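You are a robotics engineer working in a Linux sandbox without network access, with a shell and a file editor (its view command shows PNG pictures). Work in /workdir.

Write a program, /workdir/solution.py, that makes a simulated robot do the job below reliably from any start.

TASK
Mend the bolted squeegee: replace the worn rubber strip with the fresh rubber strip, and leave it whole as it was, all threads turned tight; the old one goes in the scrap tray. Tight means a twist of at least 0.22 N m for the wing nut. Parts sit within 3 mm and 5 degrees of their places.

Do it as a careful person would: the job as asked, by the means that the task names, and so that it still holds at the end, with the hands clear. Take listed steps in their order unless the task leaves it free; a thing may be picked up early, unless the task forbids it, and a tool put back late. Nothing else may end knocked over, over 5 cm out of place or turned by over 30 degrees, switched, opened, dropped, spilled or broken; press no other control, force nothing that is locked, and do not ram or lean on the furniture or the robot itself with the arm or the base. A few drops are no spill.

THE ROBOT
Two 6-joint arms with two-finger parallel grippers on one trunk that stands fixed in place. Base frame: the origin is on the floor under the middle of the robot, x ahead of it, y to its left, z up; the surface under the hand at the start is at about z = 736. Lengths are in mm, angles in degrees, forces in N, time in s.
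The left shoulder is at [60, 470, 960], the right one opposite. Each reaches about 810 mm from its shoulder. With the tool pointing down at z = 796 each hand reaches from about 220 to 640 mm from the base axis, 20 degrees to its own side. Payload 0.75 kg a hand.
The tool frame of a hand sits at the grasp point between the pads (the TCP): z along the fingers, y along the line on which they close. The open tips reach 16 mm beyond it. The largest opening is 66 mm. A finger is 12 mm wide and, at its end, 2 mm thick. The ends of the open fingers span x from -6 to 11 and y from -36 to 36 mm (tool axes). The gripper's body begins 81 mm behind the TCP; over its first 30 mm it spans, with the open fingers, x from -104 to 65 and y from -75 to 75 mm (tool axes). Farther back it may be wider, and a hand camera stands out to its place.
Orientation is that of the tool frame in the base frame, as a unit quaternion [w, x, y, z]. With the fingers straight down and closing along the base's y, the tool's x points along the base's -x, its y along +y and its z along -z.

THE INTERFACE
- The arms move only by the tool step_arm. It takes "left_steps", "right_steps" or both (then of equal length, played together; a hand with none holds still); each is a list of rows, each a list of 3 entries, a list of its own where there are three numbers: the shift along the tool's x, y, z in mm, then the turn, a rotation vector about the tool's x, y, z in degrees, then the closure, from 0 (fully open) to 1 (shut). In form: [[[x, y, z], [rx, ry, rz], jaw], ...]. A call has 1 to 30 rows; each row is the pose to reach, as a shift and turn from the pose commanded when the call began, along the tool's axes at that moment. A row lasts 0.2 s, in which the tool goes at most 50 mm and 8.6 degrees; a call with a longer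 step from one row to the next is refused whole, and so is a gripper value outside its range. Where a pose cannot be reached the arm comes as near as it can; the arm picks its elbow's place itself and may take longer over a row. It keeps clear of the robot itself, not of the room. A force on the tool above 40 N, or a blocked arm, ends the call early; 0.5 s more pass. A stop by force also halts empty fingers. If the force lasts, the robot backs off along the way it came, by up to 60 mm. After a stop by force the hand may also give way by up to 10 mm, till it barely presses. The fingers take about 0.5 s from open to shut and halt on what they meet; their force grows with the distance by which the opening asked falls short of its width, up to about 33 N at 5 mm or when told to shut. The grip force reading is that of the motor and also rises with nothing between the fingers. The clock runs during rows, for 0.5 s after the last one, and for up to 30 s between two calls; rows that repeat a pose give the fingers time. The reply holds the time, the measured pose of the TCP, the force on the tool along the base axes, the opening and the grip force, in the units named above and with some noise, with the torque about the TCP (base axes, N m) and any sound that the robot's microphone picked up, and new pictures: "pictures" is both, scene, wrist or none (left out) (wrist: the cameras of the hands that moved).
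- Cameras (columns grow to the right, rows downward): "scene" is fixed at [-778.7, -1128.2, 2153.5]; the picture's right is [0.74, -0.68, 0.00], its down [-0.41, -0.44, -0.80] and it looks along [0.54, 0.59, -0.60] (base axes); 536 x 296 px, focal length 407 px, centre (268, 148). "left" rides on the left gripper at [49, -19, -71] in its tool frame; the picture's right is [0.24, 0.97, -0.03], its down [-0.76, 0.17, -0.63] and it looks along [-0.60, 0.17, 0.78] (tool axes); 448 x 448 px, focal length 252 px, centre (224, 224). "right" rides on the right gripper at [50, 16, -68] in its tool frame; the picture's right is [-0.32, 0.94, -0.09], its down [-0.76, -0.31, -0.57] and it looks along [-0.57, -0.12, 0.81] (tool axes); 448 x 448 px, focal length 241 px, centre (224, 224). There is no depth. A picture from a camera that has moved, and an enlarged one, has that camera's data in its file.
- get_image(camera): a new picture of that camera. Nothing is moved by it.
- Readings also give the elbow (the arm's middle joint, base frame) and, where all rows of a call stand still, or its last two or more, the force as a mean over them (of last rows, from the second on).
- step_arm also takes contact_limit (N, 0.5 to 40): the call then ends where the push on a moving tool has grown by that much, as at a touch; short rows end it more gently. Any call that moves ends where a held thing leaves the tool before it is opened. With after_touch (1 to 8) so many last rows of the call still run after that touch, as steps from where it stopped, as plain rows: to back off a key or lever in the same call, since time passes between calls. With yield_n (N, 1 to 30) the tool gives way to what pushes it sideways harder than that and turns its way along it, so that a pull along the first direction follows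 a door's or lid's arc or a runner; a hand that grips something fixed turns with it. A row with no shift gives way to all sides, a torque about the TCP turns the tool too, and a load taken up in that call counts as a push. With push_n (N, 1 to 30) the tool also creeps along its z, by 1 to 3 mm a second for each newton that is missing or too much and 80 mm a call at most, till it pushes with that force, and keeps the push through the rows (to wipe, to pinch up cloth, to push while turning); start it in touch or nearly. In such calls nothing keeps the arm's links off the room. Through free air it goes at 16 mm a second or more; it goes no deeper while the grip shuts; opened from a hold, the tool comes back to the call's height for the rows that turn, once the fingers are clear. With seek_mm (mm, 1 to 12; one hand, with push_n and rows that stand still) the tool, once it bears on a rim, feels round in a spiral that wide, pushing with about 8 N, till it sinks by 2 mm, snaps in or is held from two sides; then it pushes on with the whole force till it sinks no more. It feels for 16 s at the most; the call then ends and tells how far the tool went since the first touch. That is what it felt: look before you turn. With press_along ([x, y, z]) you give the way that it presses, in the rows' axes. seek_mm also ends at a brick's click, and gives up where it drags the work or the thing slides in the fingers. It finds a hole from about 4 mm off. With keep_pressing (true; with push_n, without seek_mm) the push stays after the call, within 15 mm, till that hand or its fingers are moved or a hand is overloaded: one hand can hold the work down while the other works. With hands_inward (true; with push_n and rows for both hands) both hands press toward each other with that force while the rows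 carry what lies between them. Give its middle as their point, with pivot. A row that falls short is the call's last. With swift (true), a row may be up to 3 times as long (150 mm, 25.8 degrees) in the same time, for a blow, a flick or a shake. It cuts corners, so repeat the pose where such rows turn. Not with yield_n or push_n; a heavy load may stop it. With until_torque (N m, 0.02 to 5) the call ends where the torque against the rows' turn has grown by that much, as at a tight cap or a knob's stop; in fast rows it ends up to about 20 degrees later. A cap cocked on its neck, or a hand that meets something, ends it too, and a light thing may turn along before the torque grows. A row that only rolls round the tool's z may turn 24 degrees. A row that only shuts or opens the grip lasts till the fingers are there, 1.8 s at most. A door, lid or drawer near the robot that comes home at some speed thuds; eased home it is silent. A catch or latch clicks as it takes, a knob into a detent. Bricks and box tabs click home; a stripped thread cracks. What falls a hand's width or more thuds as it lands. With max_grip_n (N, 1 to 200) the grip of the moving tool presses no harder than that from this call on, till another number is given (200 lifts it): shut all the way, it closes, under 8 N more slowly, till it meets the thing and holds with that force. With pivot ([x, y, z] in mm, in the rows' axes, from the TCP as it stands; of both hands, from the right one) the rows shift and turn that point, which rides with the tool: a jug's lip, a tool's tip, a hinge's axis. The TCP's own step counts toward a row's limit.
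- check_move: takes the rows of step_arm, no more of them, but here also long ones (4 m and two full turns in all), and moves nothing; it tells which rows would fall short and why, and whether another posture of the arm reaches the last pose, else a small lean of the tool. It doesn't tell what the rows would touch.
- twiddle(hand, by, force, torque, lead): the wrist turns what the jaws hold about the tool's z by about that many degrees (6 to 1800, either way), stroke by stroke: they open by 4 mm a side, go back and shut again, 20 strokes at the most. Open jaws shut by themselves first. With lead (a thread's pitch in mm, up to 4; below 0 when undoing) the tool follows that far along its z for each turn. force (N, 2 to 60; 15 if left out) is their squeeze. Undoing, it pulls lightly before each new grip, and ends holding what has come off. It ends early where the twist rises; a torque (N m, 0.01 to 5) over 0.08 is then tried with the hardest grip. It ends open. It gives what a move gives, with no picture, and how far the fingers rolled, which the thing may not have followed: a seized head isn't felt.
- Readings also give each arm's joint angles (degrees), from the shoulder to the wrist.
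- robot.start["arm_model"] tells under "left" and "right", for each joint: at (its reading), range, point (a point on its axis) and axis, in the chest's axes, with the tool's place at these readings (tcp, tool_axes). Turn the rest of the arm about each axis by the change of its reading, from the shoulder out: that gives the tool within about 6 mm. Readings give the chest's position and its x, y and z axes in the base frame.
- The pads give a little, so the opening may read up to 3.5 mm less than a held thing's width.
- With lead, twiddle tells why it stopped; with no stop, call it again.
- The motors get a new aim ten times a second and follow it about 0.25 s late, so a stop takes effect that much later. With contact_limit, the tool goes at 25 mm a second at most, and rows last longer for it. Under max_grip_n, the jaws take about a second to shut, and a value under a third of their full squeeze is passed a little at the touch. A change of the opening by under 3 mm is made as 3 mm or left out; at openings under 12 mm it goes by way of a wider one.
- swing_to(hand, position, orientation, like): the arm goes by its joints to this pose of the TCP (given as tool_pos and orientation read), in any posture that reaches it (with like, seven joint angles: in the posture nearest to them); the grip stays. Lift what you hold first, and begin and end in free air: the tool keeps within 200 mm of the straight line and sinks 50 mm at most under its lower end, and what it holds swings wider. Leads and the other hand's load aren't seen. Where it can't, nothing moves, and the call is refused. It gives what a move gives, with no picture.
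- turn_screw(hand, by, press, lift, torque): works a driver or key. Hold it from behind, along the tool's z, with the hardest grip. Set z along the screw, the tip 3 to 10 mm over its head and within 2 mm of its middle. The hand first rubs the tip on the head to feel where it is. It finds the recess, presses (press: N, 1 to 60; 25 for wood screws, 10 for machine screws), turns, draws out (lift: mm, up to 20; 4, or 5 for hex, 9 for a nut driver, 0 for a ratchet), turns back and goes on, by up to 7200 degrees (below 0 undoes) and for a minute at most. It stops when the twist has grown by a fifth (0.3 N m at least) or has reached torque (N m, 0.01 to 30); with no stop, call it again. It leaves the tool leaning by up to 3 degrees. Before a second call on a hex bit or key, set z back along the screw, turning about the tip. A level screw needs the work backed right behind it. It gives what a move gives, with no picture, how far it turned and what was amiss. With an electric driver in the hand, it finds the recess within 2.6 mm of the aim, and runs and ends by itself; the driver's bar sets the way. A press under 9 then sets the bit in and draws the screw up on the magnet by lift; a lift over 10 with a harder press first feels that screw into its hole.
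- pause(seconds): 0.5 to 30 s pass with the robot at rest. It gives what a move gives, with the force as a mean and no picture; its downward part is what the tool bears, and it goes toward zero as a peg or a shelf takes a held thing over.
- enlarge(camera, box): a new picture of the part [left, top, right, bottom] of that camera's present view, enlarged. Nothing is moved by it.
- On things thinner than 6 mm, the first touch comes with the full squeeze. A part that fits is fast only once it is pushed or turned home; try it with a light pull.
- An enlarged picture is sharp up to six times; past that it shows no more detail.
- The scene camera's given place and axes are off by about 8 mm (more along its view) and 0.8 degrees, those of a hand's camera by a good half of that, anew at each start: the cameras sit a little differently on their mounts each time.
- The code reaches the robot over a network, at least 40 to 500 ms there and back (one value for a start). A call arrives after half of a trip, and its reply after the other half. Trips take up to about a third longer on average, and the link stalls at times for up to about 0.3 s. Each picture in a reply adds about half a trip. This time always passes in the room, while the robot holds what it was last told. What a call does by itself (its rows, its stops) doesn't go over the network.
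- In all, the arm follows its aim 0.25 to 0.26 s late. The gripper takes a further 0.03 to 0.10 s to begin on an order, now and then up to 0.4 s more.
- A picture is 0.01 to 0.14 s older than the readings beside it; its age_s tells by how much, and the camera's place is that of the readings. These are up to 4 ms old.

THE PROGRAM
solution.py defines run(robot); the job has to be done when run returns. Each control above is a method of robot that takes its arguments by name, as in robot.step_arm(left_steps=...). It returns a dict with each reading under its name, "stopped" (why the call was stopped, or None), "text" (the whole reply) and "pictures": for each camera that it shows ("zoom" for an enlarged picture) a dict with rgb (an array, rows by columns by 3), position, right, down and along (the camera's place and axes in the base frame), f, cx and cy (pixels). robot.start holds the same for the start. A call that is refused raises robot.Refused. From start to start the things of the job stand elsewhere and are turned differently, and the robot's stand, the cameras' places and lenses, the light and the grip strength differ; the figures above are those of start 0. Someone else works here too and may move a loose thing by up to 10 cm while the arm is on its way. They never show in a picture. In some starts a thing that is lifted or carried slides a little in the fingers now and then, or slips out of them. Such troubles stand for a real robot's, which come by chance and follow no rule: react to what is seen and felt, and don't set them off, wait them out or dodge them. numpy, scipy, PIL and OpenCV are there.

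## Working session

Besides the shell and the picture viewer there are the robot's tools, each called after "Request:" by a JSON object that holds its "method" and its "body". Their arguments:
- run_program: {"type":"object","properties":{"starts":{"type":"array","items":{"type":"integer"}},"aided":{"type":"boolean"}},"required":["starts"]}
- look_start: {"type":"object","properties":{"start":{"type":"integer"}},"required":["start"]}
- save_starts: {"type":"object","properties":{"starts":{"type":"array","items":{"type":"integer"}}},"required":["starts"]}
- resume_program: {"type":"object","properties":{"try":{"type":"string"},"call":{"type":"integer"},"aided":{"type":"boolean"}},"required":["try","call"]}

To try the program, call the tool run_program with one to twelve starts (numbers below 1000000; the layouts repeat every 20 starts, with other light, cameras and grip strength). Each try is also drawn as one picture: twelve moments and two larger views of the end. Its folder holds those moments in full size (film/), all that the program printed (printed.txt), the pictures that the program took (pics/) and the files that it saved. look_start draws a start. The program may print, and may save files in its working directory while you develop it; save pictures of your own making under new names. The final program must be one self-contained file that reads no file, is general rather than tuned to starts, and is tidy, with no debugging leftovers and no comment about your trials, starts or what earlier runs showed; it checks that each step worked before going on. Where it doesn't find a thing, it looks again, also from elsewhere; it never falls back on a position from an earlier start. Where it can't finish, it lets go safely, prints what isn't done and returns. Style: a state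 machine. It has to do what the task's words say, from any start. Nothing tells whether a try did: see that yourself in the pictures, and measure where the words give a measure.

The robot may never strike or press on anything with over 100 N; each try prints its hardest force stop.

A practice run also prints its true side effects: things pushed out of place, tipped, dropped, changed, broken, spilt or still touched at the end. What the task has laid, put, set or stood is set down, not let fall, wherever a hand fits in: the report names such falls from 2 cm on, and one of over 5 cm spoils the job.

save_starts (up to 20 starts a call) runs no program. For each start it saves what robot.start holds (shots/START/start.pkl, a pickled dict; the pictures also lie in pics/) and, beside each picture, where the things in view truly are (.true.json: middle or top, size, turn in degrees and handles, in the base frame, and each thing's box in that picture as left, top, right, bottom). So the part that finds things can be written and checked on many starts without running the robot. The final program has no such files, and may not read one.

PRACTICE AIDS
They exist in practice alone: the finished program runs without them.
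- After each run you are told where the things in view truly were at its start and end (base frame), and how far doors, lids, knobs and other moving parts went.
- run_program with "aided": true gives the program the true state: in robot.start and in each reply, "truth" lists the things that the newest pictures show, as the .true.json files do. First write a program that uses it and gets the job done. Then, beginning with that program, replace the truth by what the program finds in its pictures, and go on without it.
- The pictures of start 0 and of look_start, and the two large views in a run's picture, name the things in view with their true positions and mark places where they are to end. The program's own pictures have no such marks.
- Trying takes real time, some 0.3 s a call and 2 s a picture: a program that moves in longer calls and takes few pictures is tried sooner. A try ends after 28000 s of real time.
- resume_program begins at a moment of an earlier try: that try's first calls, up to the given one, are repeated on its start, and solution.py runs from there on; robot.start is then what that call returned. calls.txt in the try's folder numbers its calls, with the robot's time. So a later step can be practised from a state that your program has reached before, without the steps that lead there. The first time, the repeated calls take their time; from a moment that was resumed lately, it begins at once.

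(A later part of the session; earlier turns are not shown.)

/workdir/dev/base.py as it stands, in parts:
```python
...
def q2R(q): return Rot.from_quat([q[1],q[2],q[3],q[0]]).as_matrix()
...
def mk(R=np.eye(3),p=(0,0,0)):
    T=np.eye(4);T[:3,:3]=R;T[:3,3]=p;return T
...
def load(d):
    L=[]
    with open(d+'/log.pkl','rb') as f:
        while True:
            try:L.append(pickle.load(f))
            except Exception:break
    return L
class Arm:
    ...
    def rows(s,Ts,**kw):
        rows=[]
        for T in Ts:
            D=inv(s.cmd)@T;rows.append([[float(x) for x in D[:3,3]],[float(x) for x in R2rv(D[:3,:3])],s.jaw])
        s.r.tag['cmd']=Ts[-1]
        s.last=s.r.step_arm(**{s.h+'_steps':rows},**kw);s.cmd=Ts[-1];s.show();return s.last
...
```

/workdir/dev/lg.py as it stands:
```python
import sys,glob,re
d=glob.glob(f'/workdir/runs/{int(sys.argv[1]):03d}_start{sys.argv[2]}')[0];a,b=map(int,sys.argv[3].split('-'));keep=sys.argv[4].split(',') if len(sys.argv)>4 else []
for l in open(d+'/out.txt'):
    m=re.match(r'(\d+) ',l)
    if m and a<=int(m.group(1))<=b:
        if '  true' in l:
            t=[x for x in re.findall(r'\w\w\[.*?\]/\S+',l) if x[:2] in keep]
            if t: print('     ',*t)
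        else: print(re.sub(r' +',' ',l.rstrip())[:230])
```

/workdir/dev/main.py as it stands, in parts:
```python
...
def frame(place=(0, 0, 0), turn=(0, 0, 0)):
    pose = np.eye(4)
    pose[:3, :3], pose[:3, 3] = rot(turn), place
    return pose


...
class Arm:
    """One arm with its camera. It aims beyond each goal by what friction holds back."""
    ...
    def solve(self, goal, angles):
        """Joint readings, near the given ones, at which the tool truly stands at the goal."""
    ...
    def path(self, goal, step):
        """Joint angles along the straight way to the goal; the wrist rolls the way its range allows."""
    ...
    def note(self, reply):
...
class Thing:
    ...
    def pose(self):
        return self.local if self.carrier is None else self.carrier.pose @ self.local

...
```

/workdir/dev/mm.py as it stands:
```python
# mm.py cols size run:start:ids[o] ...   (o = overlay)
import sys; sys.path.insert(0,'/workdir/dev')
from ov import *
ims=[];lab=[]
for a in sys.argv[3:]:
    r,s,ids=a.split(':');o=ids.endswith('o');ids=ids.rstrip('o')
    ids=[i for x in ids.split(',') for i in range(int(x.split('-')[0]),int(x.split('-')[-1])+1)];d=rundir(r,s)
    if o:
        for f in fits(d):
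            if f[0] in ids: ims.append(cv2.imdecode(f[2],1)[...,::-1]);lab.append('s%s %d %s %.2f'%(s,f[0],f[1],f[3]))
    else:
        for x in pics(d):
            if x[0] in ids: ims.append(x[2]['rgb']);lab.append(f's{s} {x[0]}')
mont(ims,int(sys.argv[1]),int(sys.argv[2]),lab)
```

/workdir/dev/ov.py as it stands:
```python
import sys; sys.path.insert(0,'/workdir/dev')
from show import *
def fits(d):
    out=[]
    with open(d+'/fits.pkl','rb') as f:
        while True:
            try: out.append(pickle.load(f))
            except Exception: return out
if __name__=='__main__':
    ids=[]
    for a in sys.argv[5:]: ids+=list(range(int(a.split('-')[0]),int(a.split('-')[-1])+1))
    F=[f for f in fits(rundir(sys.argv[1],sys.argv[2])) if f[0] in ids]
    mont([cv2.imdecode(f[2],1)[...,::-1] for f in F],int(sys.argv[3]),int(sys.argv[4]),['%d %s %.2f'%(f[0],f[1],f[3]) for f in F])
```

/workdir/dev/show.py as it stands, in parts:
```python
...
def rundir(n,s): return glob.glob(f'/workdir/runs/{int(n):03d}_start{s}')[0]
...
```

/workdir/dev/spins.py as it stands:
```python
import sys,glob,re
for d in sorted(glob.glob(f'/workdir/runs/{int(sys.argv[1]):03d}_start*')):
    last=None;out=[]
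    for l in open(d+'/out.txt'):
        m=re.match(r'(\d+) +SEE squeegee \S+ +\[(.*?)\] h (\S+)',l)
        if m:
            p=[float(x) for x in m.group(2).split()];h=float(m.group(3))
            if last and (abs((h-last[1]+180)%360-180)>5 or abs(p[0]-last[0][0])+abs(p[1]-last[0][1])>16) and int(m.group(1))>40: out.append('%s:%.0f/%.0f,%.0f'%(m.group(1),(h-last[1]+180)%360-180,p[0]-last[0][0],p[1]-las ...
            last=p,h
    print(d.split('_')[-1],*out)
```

Request:
{"method": "run_program", "body": {"starts": [26,34,21,28,36,39], "aided": true}}

```text
start 26: the program ran to its end; ended at 1160 s after 681 calls; force stops 0; side effects: none; picture: runs/028_start26/film.png
truly, at the start (base frame, mm): bolted squeegee middle [411.0, 94.0, 750.0], turned -143.0 degrees; fresh rubber strip middle [405.0, 332.0, 752.0], turned -93.0 degrees; clamp bar middle [394.0, 116.0, 755.0], turned -143.0 degrees; wing nut middle [446.0, 155.0, 770.0], turned 104.0 degrees; wing nut middle [394.0, 116.0, 769.0], turned -64.0 degrees; wing nut middle [342.0, 77.0, 768.0], turned -143.0 degrees; worn rubber strip middle [387.0, 125.0, 747.0], turned -143.0 degrees; scrap top [443.0, -277.0, 735.0], turned -105.0 degrees; squeegee parts board middle [502.0, 327.0, 741.0], turned -93.0 degrees; scrap tray middle [443.0, -277.0, 746.0], turned -105.0 degrees
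truly, at the end (base frame, mm): bolted squeegee middle [418.0, 106.0, 750.0], turned -143.0 degrees; fresh rubber strip middle [405.0, 332.0, 752.0], turned -93.0 degrees; clamp bar middle [401.0, 128.0, 755.0], turned -143.0 degrees; wing nut middle [569.0, 398.0, 751.0], turned 86.0 degrees; wing nut middle [567.0, 323.0, 751.0], turned 86.0 degrees; wing nut middle [566.0, 248.0, 751.0], turned -93.0 degrees; worn rubber strip middle [394.0, 137.0, 747.0], turned -143.0 degrees; scrap top [443.0, -277.0, 735.0], turned -105.0 degrees; scrap tray middle [443.0, -277.0, 746.0], turned -105.0 degrees; squeegee parts board middle [502.0, 327.0, 741.0], turned -93.0 degrees
477 park: ped in row 4 (left hand): the held t; Not done: the wing nut is not fast in its place.

start 34: the program ran to its end; ended at 849 s after 629 calls; force stops 0; side effects: none; picture: runs/028_start34/film.png
truly, at the start (base frame, mm): bolted squeegee middle [352.0, 179.0, 751.0], turned -82.0 degrees; fresh rubber strip middle [237.0, 462.0, 753.0], turned -84.0 degrees; clamp bar middle [324.0, 175.0, 755.0], turned -82.0 degrees; wing nut middle [315.0, 240.0, 771.0], turned -87.0 degrees; wing nut middle [324.0, 175.0, 769.0], turned 62.0 degrees; wing nut middle [334.0, 110.0, 769.0], turned -82.0 degrees; worn rubber strip middle [313.0, 174.0, 747.0], turned -82.0 degrees; scrap top [352.0, -89.0, 736.0], turned -89.0 degrees; scrap tray middle [352.0, -89.0, 746.0], turned -89.0 degrees; squeegee parts board middle [335.0, 472.0, 741.0], turned -84.0 degrees; leaflet middle [643.0, 261.0, 865.0], turned -84.0 degrees
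truly, at the end (base frame, mm): bolted squeegee middle [349.0, 182.0, 751.0], turned -83.0 degrees; fresh rubber strip middle [235.0, 463.0, 751.0], turned -82.0 degrees; clamp bar middle [307.0, 468.0, 753.0], turned -84.0 degrees; wing nut middle [408.0, 403.0, 752.0], turned -84.0 degrees; worn rubber strip middle [349.0, -83.0, 740.0], turned 90.0 degrees; scrap top [353.0, -85.0, 736.0], turned -89.0 degrees; squeegee parts board middle [335.0, 472.0, 741.0], turned -84.0 degrees; leaflet middle [643.0, 261.0, 865.0], turned -84.0 degrees; scrap tray middle [353.0, -85.0, 746.0], turned -89.0 degrees
569 draw_near: fingers shut on 14 mm, not on 46 mm; 579 draw_near: fingers shut on 14 mm, not on 46 mm; 590 draw_near: fingers shut on 14 mm, not on 46 mm; 600 draw_near: fingers shut on 14 mm, not on 46 mm; 610 draw_near: fingers shut on 14 mm, not on 46 mm; 624 draw_near: fingers shut on 14 mm, not on 46 mm; Not done: the wing nut is not fast in its place.

start 21: the program ran to its end; ended at 1410 s after 883 calls; force stops 0; side effects: none; picture: runs/028_start21/film.png
truly, at the start (base frame, mm): bolted squeegee middle [430.0, 34.0, 751.0], turned -126.0 degrees; fresh rubber strip middle [395.0, 336.0, 753.0], turned -94.0 degrees; clamp bar middle [405.0, 53.0, 756.0], turned -126.0 degrees; wing nut middle [448.0, 112.0, 772.0], turned 67.0 degrees; wing nut middle [405.0, 53.0, 772.0], turned -126.0 degrees; wing nut middle [361.0, -7.0, 772.0], turned -7.0 degrees; worn rubber strip middle [394.0, 60.0, 747.0], turned -126.0 degrees; scrap top [469.0, -267.0, 734.0], turned -84.0 degrees; squeegee parts board middle [505.0, 328.0, 741.0], turned -94.0 degrees; scrap tray middle [469.0, -267.0, 745.0], turned -84.0 degrees
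truly, at the end (base frame, mm): bolted squeegee middle [408.0, 38.0, 751.0], turned -132.0 degrees; fresh rubber strip middle [459.0, 283.0, 756.0], turned 12.0 degrees; clamp bar middle [474.0, 330.0, 754.0], turned -94.0 degrees; wing nut middle [586.0, 407.0, 753.0], turned 86.0 degrees; wing nut middle [576.0, 322.0, 753.0], turned -93.0 degrees; wing nut middle [570.0, 238.0, 753.0], turned 86.0 degrees; worn rubber strip middle [476.0, -267.0, 739.0], turned 98.0 degrees; scrap top [476.0, -264.0, 734.0], turned -84.0 degrees; squeegee parts board middle [505.0, 328.0, 741.0], turned -94.0 degrees; scrap tray middle [476.0, -264.0, 745.0], turned -84.0 degrees
190 unscrew: squeegee came along with the wing nu; 229 unscrew: squeegee came along with the wing nu; 301 unscrew: wing nut is not where it was; 795 fit_on: squeegee came along with the fresh s; 865 fit_on: squeegee is not where it was; Not done: the wing nut is not fast in its place.

start 28: the program ran to its end; ended at 2007 s after 1329 calls; force stops 0; side effects: none; picture: runs/028_start28/film.png
truly, at the start (base frame, mm): bolted squeegee middle [407.0, 35.0, 755.0], turned -123.0 degrees; fresh rubber strip middle [396.0, 347.0, 757.0], turned -95.0 degrees; clamp bar middle [383.0, 50.0, 760.0], turned -123.0 degrees; wing nut middle [419.0, 106.0, 775.0], turned -159.0 degrees; wing nut middle [383.0, 50.0, 774.0], turned 129.0 degrees; wing nut middle [347.0, -5.0, 775.0], turned 134.0 degrees; worn rubber strip middle [374.0, 56.0, 752.0], turned -123.0 degrees; scrap top [437.0, -241.0, 740.0], turned -112.0 degrees; scrap tray middle [437.0, -241.0, 751.0], turned -112.0 degrees; squeegee parts board middle [495.0, 339.0, 746.0], turned -95.0 degrees
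truly, at the end (base frame, mm): bolted squeegee middle [332.0, 84.0, 755.0], turned -154.0 degrees; fresh rubber strip middle [314.0, 119.0, 752.0], turned -154.0 degrees; clamp bar middle [319.0, 109.0, 760.0], turned -154.0 degrees; wing nut middle [379.0, 138.0, 774.0], turned 30.0 degrees; wing nut middle [319.0, 109.0, 774.0], turned 83.0 degrees; wing nut middle [260.0, 80.0, 774.0], turned 19.0 degrees; worn rubber strip middle [434.0, -241.0, 745.0], turned 68.0 degrees; scrap top [435.0, -239.0, 740.0], turned -112.0 degrees; squeegee parts board middle [495.0, 339.0, 746.0], turned -95.0 degrees; scrap tray middle [435.0, -239.0, 751.0], turned -112.0 degrees
365 unscrew: wing nut is not where it was; 546 pick: squeegee came along with the clamp b; 1297 screw_on: wing nut is not where it was; Done: the fresh strip is clamped, the wing nuts are tight an

start 36: the program ran to its end; ended at 584 s after 364 calls; force stops 0; side effects: none; picture: runs/028_start36/film.png
truly, at the start (base frame, mm): bolted squeegee middle [346.0, 265.0, 767.0], turned -66.0 degrees; fresh rubber strip middle [322.0, 541.0, 770.0], turned -85.0 degrees; clamp bar middle [317.0, 252.0, 773.0], turned -65.0 degrees; wing nut middle [286.0, 320.0, 788.0], turned -66.0 degrees; wing nut middle [317.0, 252.0, 789.0], turned -109.0 degrees; wing nut middle [348.0, 183.0, 789.0], turned 130.0 degrees; worn rubber strip middle [305.0, 246.0, 764.0], turned -65.0 degrees; scrap top [445.0, -63.0, 750.0], turned -68.0 degrees; scrap tray middle [445.0, -63.0, 760.0], turned -68.0 degrees; squeegee parts board middle [434.0, 551.0, 757.0], turned -85.0 degrees
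truly, at the end (base frame, mm): bolted squeegee middle [346.0, 265.0, 767.0], turned -66.0 degrees; fresh rubber strip middle [322.0, 541.0, 770.0], turned -85.0 degrees; clamp bar middle [317.0, 252.0, 773.0], turned -65.0 degrees; wing nut middle [317.0, 252.0, 789.0], turned -109.0 degrees; wing nut middle [348.0, 183.0, 789.0], turned 130.0 degrees; worn rubber strip middle [305.0, 246.0, 764.0], turned -65.0 degrees; scrap top [445.0, -63.0, 750.0], turned -68.0 degrees; squeegee parts board middle [434.0, 551.0, 757.0], turned -85.0 degrees
75 survey: fresh strip is nowhere to be seen; 132 survey: fresh strip is nowhere to be seen; 189 survey: fresh strip is nowhere to be seen; 246 survey: fresh strip is nowhere to be seen; 303 survey: fresh strip is nowhere to be seen; 360 survey: fresh strip is nowhere to be seen; Not done: the wing nut is not fast in its place.

start 39: the program ran to its end; ended at 961 s after 676 calls; force stops 0; side effects: none; picture: runs/028_start39/film.png
truly, at the start (base frame, mm): bolted squeegee middle [400.0, 274.0, 762.0], turned -117.0 degrees; fresh rubber strip middle [345.0, 548.0, 764.0], turned -99.0 degrees; clamp bar middle [371.0, 288.0, 767.0], turned -117.0 degrees; wing nut middle [405.0, 355.0, 784.0], turned 30.0 degrees; wing nut middle [371.0, 288.0, 783.0], turned -117.0 degrees; wing nut middle [338.0, 222.0, 783.0], turned -117.0 degrees; worn rubber strip middle [360.0, 294.0, 758.0], turned -117.0 degrees; scrap top [463.0, -79.0, 745.0], turned -108.0 degrees; scrap tray middle [463.0, -79.0, 755.0], turned -108.0 degrees; squeegee parts board middle [456.0, 531.0, 751.0], turned -99.0 degrees
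truly, at the end (base frame, mm): bolted squeegee middle [388.0, 283.0, 762.0], turned -118.0 degrees; fresh rubber strip middle [345.0, 548.0, 764.0], turned -99.0 degrees; clamp bar middle [425.0, 536.0, 765.0], turned 82.0 degrees; worn rubber strip middle [446.0, -93.0, 749.0], turned 72.0 degrees; scrap top [461.0, -90.0, 745.0], turned -108.0 degrees; squeegee parts board middle [456.0, 531.0, 751.0], turned -99.0 degrees; scrap tray middle [461.0, -90.0, 755.0], turned -108.0 degrees
504 pick: squeegee came along with the clamp b; 556 pick: squeegee came along with the worn st; 584 pick: squeegee came along with the worn st; 634 scrap: scrap tray is not where it was; 666 scrap: scrap tray is not where it was; 670 scrap: scrap tray is not where it was; Not done: the wing nut is not fast in its place.
```

```bash
cd /workdir && python3 dev/lg.py 28 26 470-500 cl | cut -c1-200 | grep -v " r \|l move" | head -30; grep Setback runs/028_start26/out.txt | cut -c1-150; echo; python3 dev/lg.py 28 36 1-40 | grep SEE | cut -c1-110
```

```text
470 l settle 6 [-0.1 0.3 0.2 0.1 -0.3 -0.2]
471 l grip 0 21.9
      cl[401, 129, 778]/-143/0
474 SEE squeegee 0.69 FAIL [392.5 128.8 727.1] h -53.3 d [ 0.4 0.4 -1. -0. -0.1 -0.4]
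474 SEE squeegee 0.70 [392.3 128.6 727.1] h -53.4 d [ 0.1 0.1 -1. 0. -0.1 -0.5]
      cl[401, 128, 778]/-143/0
475 SEE clamp bar 0.95 [393. 128.8 770.2] h -53.1 d [-0.3 -0.2 -0.7 0.3 0.4 -0.2] loc [ 4.7 0.4 18.4]
475 === STATE park clamp bar
477 !!! SETBACK park stopped in row 4 (left hand): the held thing left the tool; the commanded pose is now the measured one
477 === STATE recover clamp bar
480 l grip 46 45.9
      cl[401, 128, 755]/-143/0
483 SEE clamp bar no guess
      cl[401, 128, 755]/-143/0
485 SEE clamp bar 0.12 FAIL [233.1 238.5 737.2] h 41.2 d [ 2.4 -0.9 -0.7 4.1 4. 1.1]
      cl[401, 128, 755]/-143/0
487 SEE clamp bar 0.28 FAIL [294.4 530.5 737.6] h 177.1 d [ 0.6 -0.2 -0.2 -0.2 0.2 -2.9]
      cl[401, 128, 755]/-143/0
489 SEE clamp bar 0.00 FAIL [573.7 550.4 737.9] h 150.0 d [ 0. 0. 0. 0. 0. -0.]
      cl[401, 128, 755]/-143/0
491 SEE clamp bar 0.05 FAIL [377.8 145.1 737.7] h -48.2 d [-0.3 0.3 -0.1 -0.5 0.3 1.8]
      cl[401, 128, 755]/-143/0
493 SEE clamp bar 0.26 FAIL [279.4 353.3 737.6] h -3.1 d [-0.2 -0.5 -0.3 1.1 -0. -3.1]
      cl[401, 128, 755]/-143/0
495 SEE clamp bar 0.43 FAIL [758.1 250.7 738.5] h -78.4 d [ 0.6 -0.6 0.6 1.3 -2.8 1.6]
      cl[401, 128, 755]/-143/0
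497 SEE clamp bar 0.32 FAIL [663.9 -9. 738.5] h 175.0 d [ 1. -0. 0.6 -2.9 1.2 5. ]
      cl[401, 128, 755]/-143/0
499 SEE clamp bar 0.00 FAIL [431.8 86.2 737.9] h 130.0 d [ 0. 0. 0. 0. 0. -0.]
Setback in park: stopped in row 4 (left hand): the held thing left the tool; the commanded pose is now the measured one
Setback in choose: the clamp bar is nowhere to be seen
Setback in choose: the clamp bar is nowhere to be seen
Setback in choose: the clamp bar is nowhere to be seen
Setback in choose: the clamp bar is nowhere to be seen
Setback in choose: the clamp bar is nowhere to be seen

5 SEE squeegee 0.51 FAIL [321.4 286.4 762.1] h 22.9 d [ 6.9 -12.9 26.1 0.2 0. 2.9]
7 SEE squeegee 0.70 FAIL [327.7 269.8 763.4] h 21.8 d [ 1.4 2. 27.4 0. -0.8 1.8]
9 SEE squeegee 0.53 FAIL [301.7 283.8 751.5] h 25.4 d [ 1.5 7.8 15.5 -0.9 0.3 -4.6]
11 SEE squeegee 0.41 FAIL [288.5 280.5 733.1] h 24.8 d [-3.8 -3.3 -2.9 0.1 0.2 -5.2]
13 SEE squeegee 0.60 FAIL [333.4 267.9 749.8] h 19.8 d [-2.3 0.1 13.8 0.2 0.8 -0.2]
15 SEE squeegee 0.47 FAIL [321.9 284.3 750.1] h 19.6 d [-2. -3.2 14.1 -0.2 0.8 -0.4]
17 SEE squeegee 0.44 FAIL [343.9 235.1 764.1] h 23.6 d [ 1.9 6. 28.1 1.1 0.4 -6.4]
19 SEE squeegee 0.47 FAIL [341.4 236.5 754.5] h 23.6 d [ 8.8 0.2 18.5 0.1 0.8 3.6]
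21 SEE squeegee 0.68 FAIL [438.8 -30.4 718.4] h 18.1 d [ 10. -14.8 -17.6 -0.2 1.2 -1.9]
23 SEE squeegee 0.48 FAIL [489.4 -54.6 733.3] h -160.2 d [15.1 2.5 -2.7 0.2 -1. -0.2]
25 SEE squeegee 0.82 [298.5 284.3 760.8] h 21.7 d [-5.7 17.1 24.8 1.2 -0.4 1.7]
25 SEE squeegee 0.82 [298.4 284.7 760.7] h 21.7 d [-0.1 0.4 -0.1 2.1 0.7 0. ]
30 SEE squeegee 0.96 [316.2 271.3 757.3] h 20.3 d [ 17.9 -13.4 -3.4 1.2 -0.7 -1.3]
32 SEE squeegee 0.92 [323. 261.7 758.5] h 20.1 d [ 6.7 -9.6 1.2 0.3 -0.2 -0.2]
34 SEE squeegee 0.93 [321.7 267.6 756.6] h 20.1 d [-1.3 5.9 -1.8 0. -0.1 0.1]
36 SEE squeegee 0.85 [310.1 270.3 750.3] h 19.8 d [-11.6 2.7 -6.4 -0.4 0.9 -0.3]
38 SEE squeegee 0.93 [309.2 263.7 749.7] h 19.8 d [-0.9 -6.7 -0.6 -0.2 0.3 -0. ]
40 SEE fresh strip no guess
```

```bash
cd /workdir && python3 dev/lg.py 28 36 40-75 | grep SEE | cut -c1-110 | sort -k5 -r | grep -v "no guess" | head -4;  python3 dev/mm.py 4 320 28:36:42,44,46,48 28:39:633,634,666,669
```

```text
46 SEE fresh strip 0.66 FAIL [299. 608.1 745.3] h -178.1 d [-21.8 -5.1 -1.2 -0.1 0.1 1.9]
62 SEE fresh strip 0.44 FAIL [333.9 551.6 755.4] h 0.0 d [-0.6 1.5 8.9 0.4 -0.1 0. ]
44 SEE fresh strip 0.43 FAIL [322.3 565.2 747.4] h 3.7 d [-2.6 1.1 0.9 -0. 0.1 -6.3]
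75 SEE fresh strip 0.38 FAIL [475.4 -33.5 754.8] h 18.7 d [-1.2 6.6 8.3 -0. -0.2 -1.3]
```

View /workdir/pics/m.png

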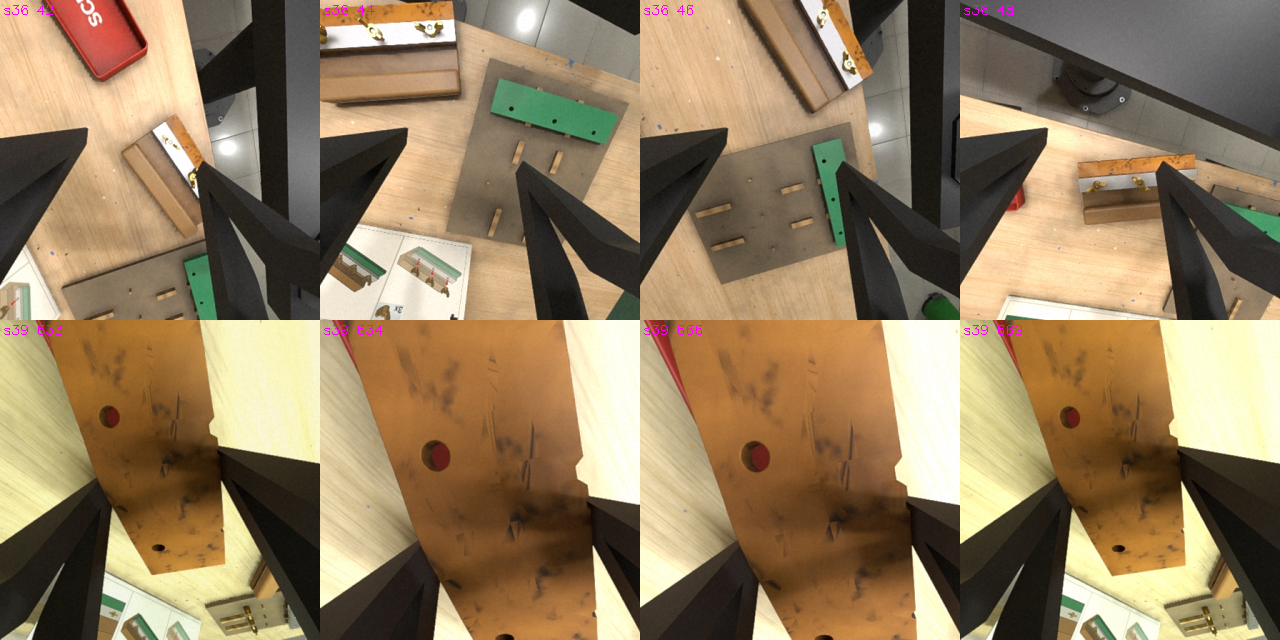

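```bash
cd /workdir && f(){ python3 dev/lg.py 28 $1 $2 $3 | grep -v " r \|press\|grip 4" | sed 's/ d \[.*\] loc/ loc/; s/ err .*//' | cut -c1-130; echo; }; f 28 543-546 bo,cl; f 39 501-504 bo,cl; f 39 550-556 bo,wo; f 21 186-190 bo; f 21 786-795 bo,fr; python3 dev/lg.py 28 21 40-190 | grep "SEE wing" | sed 's/.*loc//' | awk '{printf "%s ", $NF}'; python3 dev/spins.py 28
```

```text
543 l move [359.3 70.5 796. ]
      bo[378, 58, 755]/-121/0 cl[353, 72, 783]/-121/0
544 SEE squeegee 0.86 [362.5 73.2 733.3] h -30.9 d [ 1.2 -1.5 -0.5 -0.2 0.1 1.1]
546 l move [359.3 70.5 772. ]
546 !!! SETBACK pick the squeegee came along with the clamp bar
546 === STATE recover clamp bar

501 l move [360.8 303.4 806.4]
      bo[383, 284, 762]/-117/0 cl[356, 299, 794]/-117/0
502 SEE squeegee 0.85 [363.2 306.6 739.9] h -25.6 d [ 0.3 -0.5 0.5 -0. -0. 0.2]
504 l move [360.8 303.4 780. ]
504 !!! SETBACK pick the squeegee came along with the clamp bar
504 === STATE recover clamp bar

552 l move [348. 310.6 810.1]
      bo[384, 284, 762]/-118/0 wo[344, 305, 791]/-118/2
553 SEE squeegee 0.84 [363.9 307.2 740.3] h -25.9 d [ 0.5 -0.7 0.5 -0. -0. -0.3]
556 l move [348. 310.6 770.1]
556 !!! SETBACK pick the squeegee came along with the worn strip
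556 === STATE recover worn strip

186 roll -180 q5 29 tw -0.09 -0.17 [443.2 116.9 786.3] 34.5
188 l move [443. 117. 797.4]
      bo[427, 36, 751]/-124/0
189 SEE squeegee 0.77 [401. 56.4 724.2] h -34.1 d [-0.7 0. -0.7 -0. 0.1 -0.4]
190 l move [443. 117. 786.4]
190 !!! SETBACK unscrew the squeegee came along with the wing nut
190 === STATE recover wing nut

788 l move [384.3 57.3 780.1]
      bo[409, 40, 756]/-128/6 fr[386, 59, 783]/-118/2
789 SEE squeegee 0.09 FAIL [391.8 59.7 724.2] h -31.1 d [-1.1 0.5 -0.3 0. 0. -1.4]
789 SEE squeegee 0.60 [390.1 61.7 721.4] h -38.8 d [-3.2 2.1 -3.1 0. 0.3 -3.1]
792 l move [384.3 57.3 795.2]
      bo[404, 43, 762]/-131/14 fr[386, 60, 796]/-119/1
793 SEE squeegee 0.71 FAIL [387.2 65.8 719.9] h -40.8 d [-2.9 4. -1.6 0.1 -0. -2. ]
793 SEE squeegee 0.72 [387.6 66.2 719.7] h -41.1 d [-2.5 4.4 -1.7 0. 0.1 -2.3]
795 l move [384.3 57.3 769.1]
795 !!! SETBACK fit_on the squeegee came along with the fresh strip
795 === STATE recover fresh strip

30.5] 30.7] 31.1] 31.6] ] 32.5] 33.1] 33.7] 34.2] 34.8] 35.2] 35.7] 36.2] 36.8] 37.1] ] start21 251:8/8,-4 308:-0/-12,-20 325:-0/-12,22 789:-9/-3,2 847:166/85,218
start26
start28 372:-4/-7,9 904:-6/4,-4 1296:-5/-5,6 1325:-9/1,-3
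start34
start36 82:1/8,15 139:1/9,15 196:1/9,15 253:1/9,15 310:1/9,15
start39
```

```bash
cd /workdir && f(){ python3 dev/lg.py 28 $1 $2 $3 | grep -v " r \|grip 4" | sed 's/ d \[.*\] loc/ loc/' | cut -c1-130; echo; }; f 21 763-787 bo,fr; f 21 296-301 bo,wi; grep "SEE squeegee" runs/028_start28/out.txt | grep -v FAIL | awk 'NR%8==0' | sed 's/  */ /g; s/SEE squeegee//; s/ d .*//' | tr '\n' ';'
```

```text
763 l move [395.8 334.1 823.8] err [-1. 0.3 1.3 -0.1 -0.1 0.1] q5 -74
764 l move [348.4 79.2 823.8] err [ 1.9 -1.4 2.2 -0.1 -0.2 -0. ] q5 -68
765 l move [348.4 79.2 805.1] err [ 0.9 -1.7 2.3 -0.1 -0.1 0.2] q5 -68
      bo[419, 41, 751]/-120/0 fr[349, 83, 788]/-120/3
766 SEE fresh strip 0.94 [360.9 78.6 784.7] h -30.0 loc [ 4.9 13.5 17.6]
      bo[419, 41, 751]/-120/0 fr[349, 83, 788]/-120/3
767 SEE squeegee 0.88 [392.9 59. 724.9] h -29.9 d [ 0. -0.2 0.3 -0. -0.2 -0. ]
768 l move [380.2 60.9 797.1] err [ 0.5 -0.7 1.9 -0.1 -0.2 -0. ] q5 -70
773 l settle 5 [-0.3 0.2 -0.7 0. -0.2 -0. ]
      bo[419, 41, 751]/-120/0 fr[381, 63, 784]/-120/1
774 SEE fresh strip 0.94 [393.1 58.7 779.1] h -29.8 loc [ 4.9 13.5 17.5]
774 SEE squeegee 0.87 [392.7 59.2 724.6] h -29.7 d [-0.1 0.2 -0.3 0. 0. 0.2]
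776 l settle 2 [-0.1 -0.1 0.8 0. 0. -0. ]
      bo[419, 41, 751]/-120/0 fr[380, 63, 782]/-120/0
777 SEE fresh strip 0.94 [392.9 59.3 777.2] h -29.7 loc [ 4.9 13.5 17.4]
777 SEE squeegee 0.86 [392.9 59.2 724.5] h -29.7 d [ 0.1 -0. -0.1 0. 0. -0. ]
780 l move [380.3 61. 755.9] err [ -4.4 4.3 -14.6 1.1 0.6 -0.4] q5 -70
781 press 8.0 [384.6 56.8 769.9]
782 roll 3 q5 -71 tw 0.52 0.47 [384.3 57.1 769.9] 24.9
783 roll -6 q5 -69 tw -0.41 -0.41 [384.2 57.2 769.8] 24.9
784 roll 6 q5 -71 tw 0.52 0.48 [384.1 57.3 769.6] 24.9
785 roll -3 q5 -70 tw -0.01 -0.01 [384.3 57.3 769.1] 24.9
786 press 0 [384.3 57.3 769.1]

296 roll -120 q5 53 tw -0.11 -0.15 [406.5 56.7 772.3] 13.6
297 press 0 [406.5 56.7 772.4]
299 roll 174 q5 -120 tw 0.13 0.15 [411.2 59.4 774. ] 47.6
      bo[423, 17, 751]/-120/0 wi[586, 407, 753]/86/0 wi[395, 32, 772]/-46/0 wi[358, -31, 772]/-1/0
300 SEE squeegee 0.76 [408.4 54. 723.7] h -29.8 d [ 1.6 -1. -0.5 -0.1 0.2 -4.6]
300 SEE wing nut 0.16 FAIL [409.2 53.6 753.5] h -50.6 loc [ 0. 0. 30.1]
301 SEE squeegee 0.72 FAIL [408. 53.4 723.7] h -29.9 d [-0.4 -0.6 -0. 0.1 0. -0.1]
301 SEE squeegee 0.72 [408. 53.4 723.7] h -29.9 d [-0.4 -0.6 -0. 0.1 0. -0.1]
301 SEE wing nut 0.22 FAIL [408.9 52.4 753.5] h -27.3 loc [ 0. 0. 30.1]
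301 !!! SETBACK unscrew the wing nut is not where it was
301 === STATE recover wing nut

34  0.91 [392.2 51.5 734. ] h -32.8;99  0.92 [386.6 54. 733.6] h -28.7;165  0.92 [380.9 56.2 733.1] h -26.9;240  0.88 [378.2 58. 734.3] h -26.0;316  0.85 [375.1 61.3 734.3] h -25.6;378  0.80 [366.4 70.6 733.9] h -30.6;449  0.86 [363.2 73.8 734.4] h -31.0;513  0.91 [361.9 75.6 733.8] h -31.8;563  0.88 [356.6 76.1 733. ] h -30.4;669  0.88 [360.6 74. 733.8] h -31.5;712  0.93 [360.9 74.3 734.2] h -31.7;770  0.93 [359.2 74.9 733.7] h -31.6;835  0.92 [356.1 79.2 733.8] h -30.0;942  0.79 [356.5 81.2 733.4] h -33.8;1001  0.91 [353.6 87.9 733.8] h -35.7;1100  0.81 [344.6 99.9 733.9] h -39.8;1178  0.85 [343.4 101.9 733.8] h -41.4;1247  0.87 [339.5 110.8 733.3] h -46.1;1307  0.95 [325.8 115.9 734.2] h -53.9;
```

```bash
cd /workdir && cat > dev/lagdata.py <<'E'
import sys; sys.path.insert(0,'/workdir/dev')
from show import *
import main as M
from multiprocessing import Pool
class Fake:
    class Refused(Exception): pass
    def __init__(s,st): s.start=st
    def swing_to(s,**k): raise s.Refused()
def job(a):
    L=load(rundir(*a));arm=M.Arm(Fake(L[0][2]),'left');out=[];cmd=None
    for i,(n,kw,o,t) in enumerate(L[1:],1):
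        if n=='swing_to' and kw['hand']=='left': cmd=mk(q2R(kw['orientation']),kw['position']);arm.note(o)
        if n=='step_arm' and 'left_steps' in kw:
            q0=arm.angles;rows=kw['left_steps'];P=[cmd]+[cmd@M.frame(r[0],r[1]) for r in rows];cmd=P[-1];arm.note(o)
            try: c=arm.solve(cmd,arm.angles);c1=arm.solve(P[max(len(P)-3,0)],arm.angles)
            except M.Setback: continue
            out.append(np.r_[i,len(rows),arm.gap,rows[-1][2],arm.pose[:3,3],arm.angles,arm.angles-q0,c-arm.angles,c-c1])
    return a,np.array(out)
if __name__=='__main__':
    A=[tuple(map(int,x.split(':'))) for x in sys.argv[1:]]
    with Pool(2) as P: pickle.dump(dict(P.map(job,A,1)),open('/workdir/dev/lag.pkl','wb'))
E
python3 dev/lagdata.py 28:21 28:28 28:26 28:39 24:16 24:8 && cat > dev/lagplot.py <<'E'
import pickle,numpy as np,cv2
D=pickle.load(open('/workdir/dev/lag.pkl','rb'))
W,H=220,170;im=np.full((H*5,W*len(D),3),255,np.uint8)
for k,(a,d) in enumerate(D.items()):
    r=np.hypot(d[:,4]-60,d[:,5]-470)
    for j,(lo,hi) in enumerate(((-.8,.8),(-4,1),(-1.6,.8),(-.8,.8),(-.8,.8))):
        dq,lag,last=d[:,13+j],d[:,19+j],d[:,25+j]
        for g in np.arange(np.ceil(lo*2)/2,hi,.5): cv2.line(im,(k*W,int(j*H+(hi-g)/(hi-lo)*H)),(k*W+W-6,int(j*H+(hi-g)/(hi-lo)*H)),(0,0,0) if g==0 else (220,220,220))
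        ok=(abs(dq)>.5)&(dq*last>0)
        for i in np.nonzero(ok)[0]:
            c=(0,0,255) if dq[i]>0 else (255,0,0)
            if d[i,3]==1: c=(0,160,255) if dq[i]>0 else (200,200,0)
            if lo<lag[i]<hi: cv2.circle(im,(int(k*W+(r[i]-200)/400*W),int(j*H+(hi-lag[i])/(hi-lo)*H)),2,c,-1)
    cv2.putText(im,str(a),(k*W+3,12),0,.45,(0,0,0))
cv2.imwrite('/workdir/pics/m.png',im)
E
python3 dev/lagplot.py
```

```text
(no output)
```

View /workdir/pics/m.png

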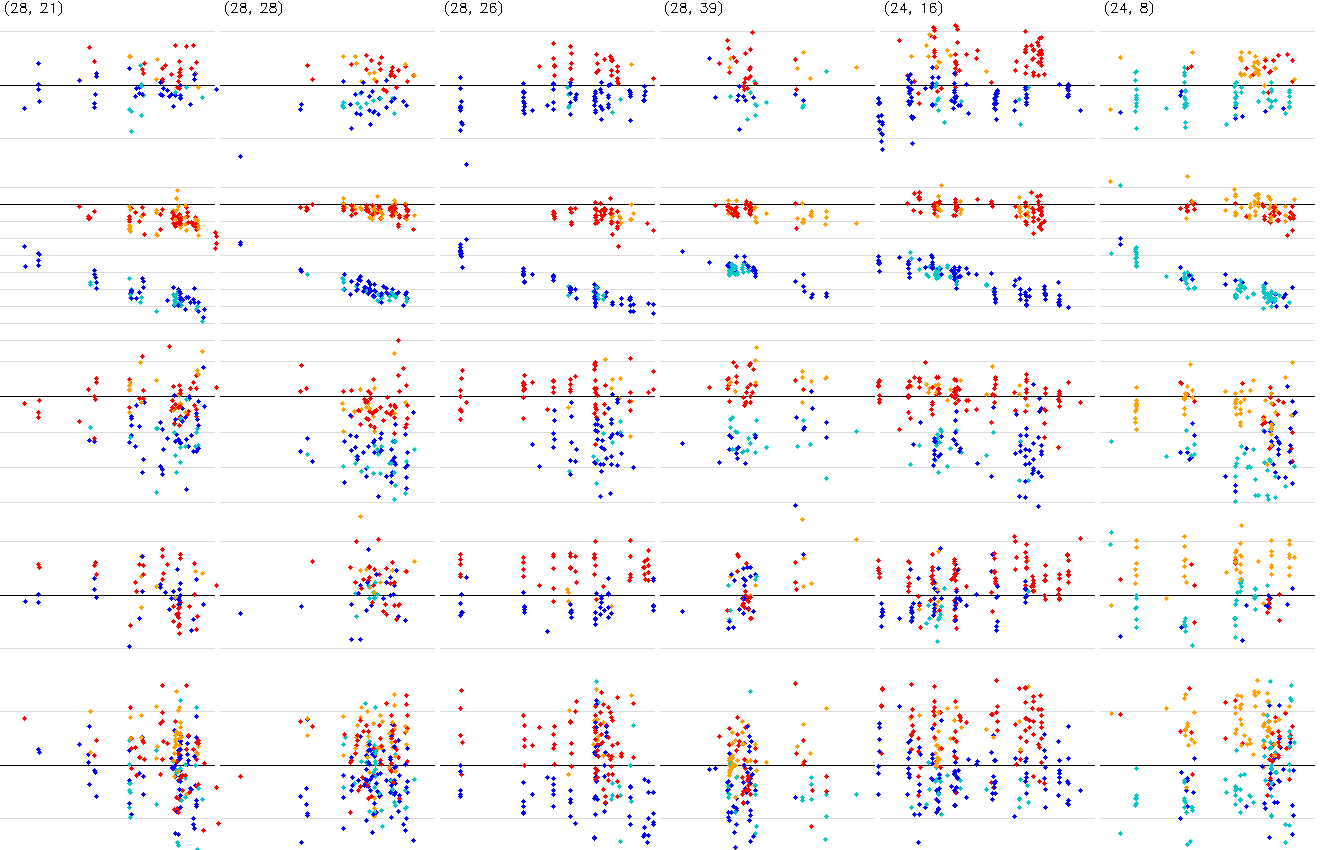

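```bash
cd /workdir && python3 - <<'E'
import pickle,numpy as np
np.set_printoptions(precision=2,suppress=True)
D=pickle.load(open('/workdir/dev/lag.pkl','rb'))
for j in range(5):
    rows=[]
    for a,d in D.items():
        r=np.hypot(d[:,4]-60,d[:,5]-470);dq,lag,last=d[:,13+j],d[:,19+j],d[:,25+j]
        ok=(abs(dq)>.5)&(dq*last>0)&(d[:,3]<1)
        w=np.sign(dq[ok]);A=np.c_[np.ones(ok.sum()),w,r[ok],w*r[ok]];res=lag[ok]-A@np.linalg.lstsq(A,lag[ok],rcond=None)[0]
        res=np.clip(res,-.7,.7);n=d[ok,0];q=d[ok,7+j]
        I,K=np.triu_indices(len(n),1)
        rows.append(np.c_[n[K]-n[I],abs(q[K]-q[I]),w[I]*w[K],res[I],res[K]])
    R=np.vstack(rows);c=lambda m:np.corrcoef(R[m,3],R[m,4])[0,1] if m.sum()>10 else np.nan
    print(j,'sd %.2f'%R[:,3].std(),'calls',np.array([c((R[:,0]>=a)&(R[:,0]<b)&(R[:,1]>.5)) for a,b in((1,2),(2,4),(4,8),(8,20),(20,60))]),'angle',np.array([c((R[:,0]>30)&(R[:,1]>=a)&(R[:,1]<b)) for a,b in((0,.1),(.1,.3),(.3,.6),(.6,1.2),(1.2,2.5),(2.5,5))]))
E
```

```text
0 sd 0.14 calls [0.05 0.19 0.03 0.   0.01] angle [ 0.47  0.08  0.12 -0.09 -0.18  0.04]
1 sd 0.18 calls [ 0.24  0.13  0.    0.03 -0.02] angle [ 0.71  0.4  -0.03 -0.22 -0.06 -0.05]
2 sd 0.28 calls [ 0.12  0.05 -0.05  0.   -0.02] angle [ 0.57  0.49  0.2  -0.14 -0.29 -0.08]
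3 sd 0.18 calls [-0.32 -0.11 -0.08 -0.08 -0.06] angle [0.39 0.18 0.12 0.   0.05 0.  ]
4 sd 0.28 calls [0.04 0.11 0.04 0.06 0.06] angle [ 0.31  0.13  0.08 -0.06 -0.01  0.02]
```

```bash
cd /workdir && python3 - <<'E'
import pickle,numpy as np
np.set_printoptions(precision=2,suppress=True,linewidth=200)
D=pickle.load(open('/workdir/dev/lag.pkl','rb'))
N=np.arange(10,700,.5)
for j in range(5):
    S=[]
    for a,d in D.items():
        r=np.hypot(d[:,4]-60,d[:,5]-470)/1000-.4;dq,lag,last=d[:,13+j],d[:,19+j],d[:,25+j]
        ok=(abs(dq)>.5)&(dq*last>0)&(d[:,3]<1)
        w=np.sign(dq[ok]);S.append((np.c_[np.ones(ok.sum()),w,r[ok],w*r[ok]],lag[ok],np.radians(d[ok,7+j])))
    used=[]
    def sol(ns):
        out=[]
        for A,y,q in S:
            B=np.c_[(A,*[f(n*q) for n in ns for f in(np.sin,np.cos)])];x=np.linalg.solve(B.T@B+.01*np.eye(B.shape[1]),B.T@y);out.append((x,y-B@x))
        return out
    sd=lambda ns:np.sqrt(np.mean(np.clip(np.concatenate([o[1] for o in sol(ns)]),-.6,.6)**2))
    print('joint',j,'sd %.3f'%sd([]))
    for k in range(2):
        v=np.array([sd(used+[n]) for n in N]);used.append(N[v.argmin()])
        print('   N',used[-1],'sd %.3f (median %.3f)'%(v.min(),np.median(v)),'amp',np.array([np.hypot(*o[0][-2:]) for o in sol(used)]),'ph',np.array([np.degrees(np.arctan2(*o[0][-2:])) for o in sol(used)]).round())
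E
```

```text
joint 0 sd 0.129
   N 233.0 sd 0.119 (median 0.127) amp [0.02 0.04 0.03 0.03 0.13 0.09] ph [  55.  -54.   43. -152.   14. -166.]
   N 245.0 sd 0.113 (median 0.117) amp [0.04 0.02 0.09 0.13 0.04 0.07] ph [120. -47. 146. -47. 147.  55.]
joint 1 sd 0.190
   N 220.5 sd 0.176 (median 0.187) amp [0.06 0.02 0.09 0.08 0.16 0.12] ph [ -55. -114. -150.  105. -146.  122.]
   N 506.5 sd 0.168 (median 0.174) amp [0.11 0.03 0.08 0.05 0.11 0.02] ph [ 87. 148. -91. 115. -38. -35.]
joint 2 sd 0.265
   N 190.0 sd 0.255 (median 0.263) amp [0.13 0.03 0.18 0.02 0.02 0.05] ph [-107.  109.   20. -158.   95.  -15.]
   N 176.5 sd 0.246 (median 0.253) amp [0.04 0.1  0.09 0.15 0.16 0.2 ] ph [   1.  130. -179. -114.  159.  156.]
joint 3 sd 0.166
   N 11.5 sd 0.142 (median 0.160) amp [0.19 0.09 0.11 0.27 0.16 0.3 ] ph [-142.  145. -123. -169.  176.  116.]
   N 143.5 sd 0.128 (median 0.136) amp [0.09 0.25 0.07 0.17 0.05 0.09] ph [  44.  103. -100.  174.   36.  136.]
joint 4 sd 0.266
   N 203.5 sd 0.258 (median 0.264) amp [0.01 0.06 0.11 0.19 0.04 0.19] ph [ 75.  59. -81.  54. -35. -19.]
   N 282.0 sd 0.253 (median 0.256) amp [0.04 0.09 0.07 0.04 0.1  0.09] ph [ 66. 141. 169.  80.  97. -47.]
```

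```bash
cd /workdir && python3 - <<'E'
import pickle,numpy as np
np.set_printoptions(precision=2,suppress=True,linewidth=200)
D=pickle.load(open('/workdir/dev/lag.pkl','rb'))
N=np.arange(20,400,.5)
for j in (0,1,2,4):
    print('joint',j,end=': ')
    for a,d in D.items():
        r=np.hypot(d[:,4]-60,d[:,5]-470)/1000-.4;dq,lag,last=d[:,13+j],d[:,19+j],d[:,25+j]
        ok=(abs(dq)>.5)&(dq*last>0)&(d[:,3]<1)
        w=np.sign(dq[ok]);A,y,q=np.c_[np.ones(ok.sum()),w,r[ok],w*r[ok]],lag[ok],np.radians(d[ok,7+j])
        def sd(ns):
            B=np.c_[(A,*[f(n*q) for n in ns for f in(np.sin,np.cos)])];x=np.linalg.solve(B.T@B+.01*np.eye(B.shape[1]),B.T@y);return np.sqrt(np.mean(np.clip(y-B@x,-.6,.6)**2))
        used=[];o=['%.2f'%sd([])]
        for k in range(3):
            v=np.array([sd(used+[n]) for n in N]);used.append(N[v.argmin()]);o.append('%d:%.2f'%(used[-1],v.min()))
        print(*o,end=' | ')
    print()
E
```

```text
joint 0: 0.11 117:0.09 34:0.08 24:0.08 | 0.11 224:0.10 105:0.09 205:0.09 | 0.11 245:0.10 214:0.09 346:0.08 | 0.15 305:0.11 93:0.09 318:0.07 | 0.15 233:0.13 145:0.12 127:0.11 | 0.09 234:0.06 82:0.04 220:0.03 | 
joint 1: 0.20 174:0.19 32:0.18 274:0.17 | 0.14 326:0.13 200:0.13 241:0.12 | 0.20 156:0.18 156:0.17 204:0.15 | 0.15 120:0.14 112:0.12 51:0.11 | 0.22 220:0.19 286:0.16 242:0.15 | 0.19 223:0.16 99:0.14 369:0.13 | 
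joint 2: 0.30 195:0.28 243:0.26 324:0.25 | 0.24 89:0.23 29:0.22 122:0.21 | 0.27 189:0.24 76:0.22 129:0.20 | 0.20 28:0.18 61:0.16 397:0.15 | 0.26 131:0.24 131:0.19 221:0.18 | 0.30 179:0.26 137:0.23 125:0.21 | 
joint 4: 0.29 83:0.27 72:0.26 312:0.25 | 0.26 211:0.25 207:0.24 364:0.24 | 0.27 234:0.25 172:0.24 221:0.23 | 0.26 216:0.21 254:0.20 94:0.19 | 0.25 142:0.24 309:0.22 23:0.21 | 0.27 203:0.25 229:0.23 387:0.22 | 
```

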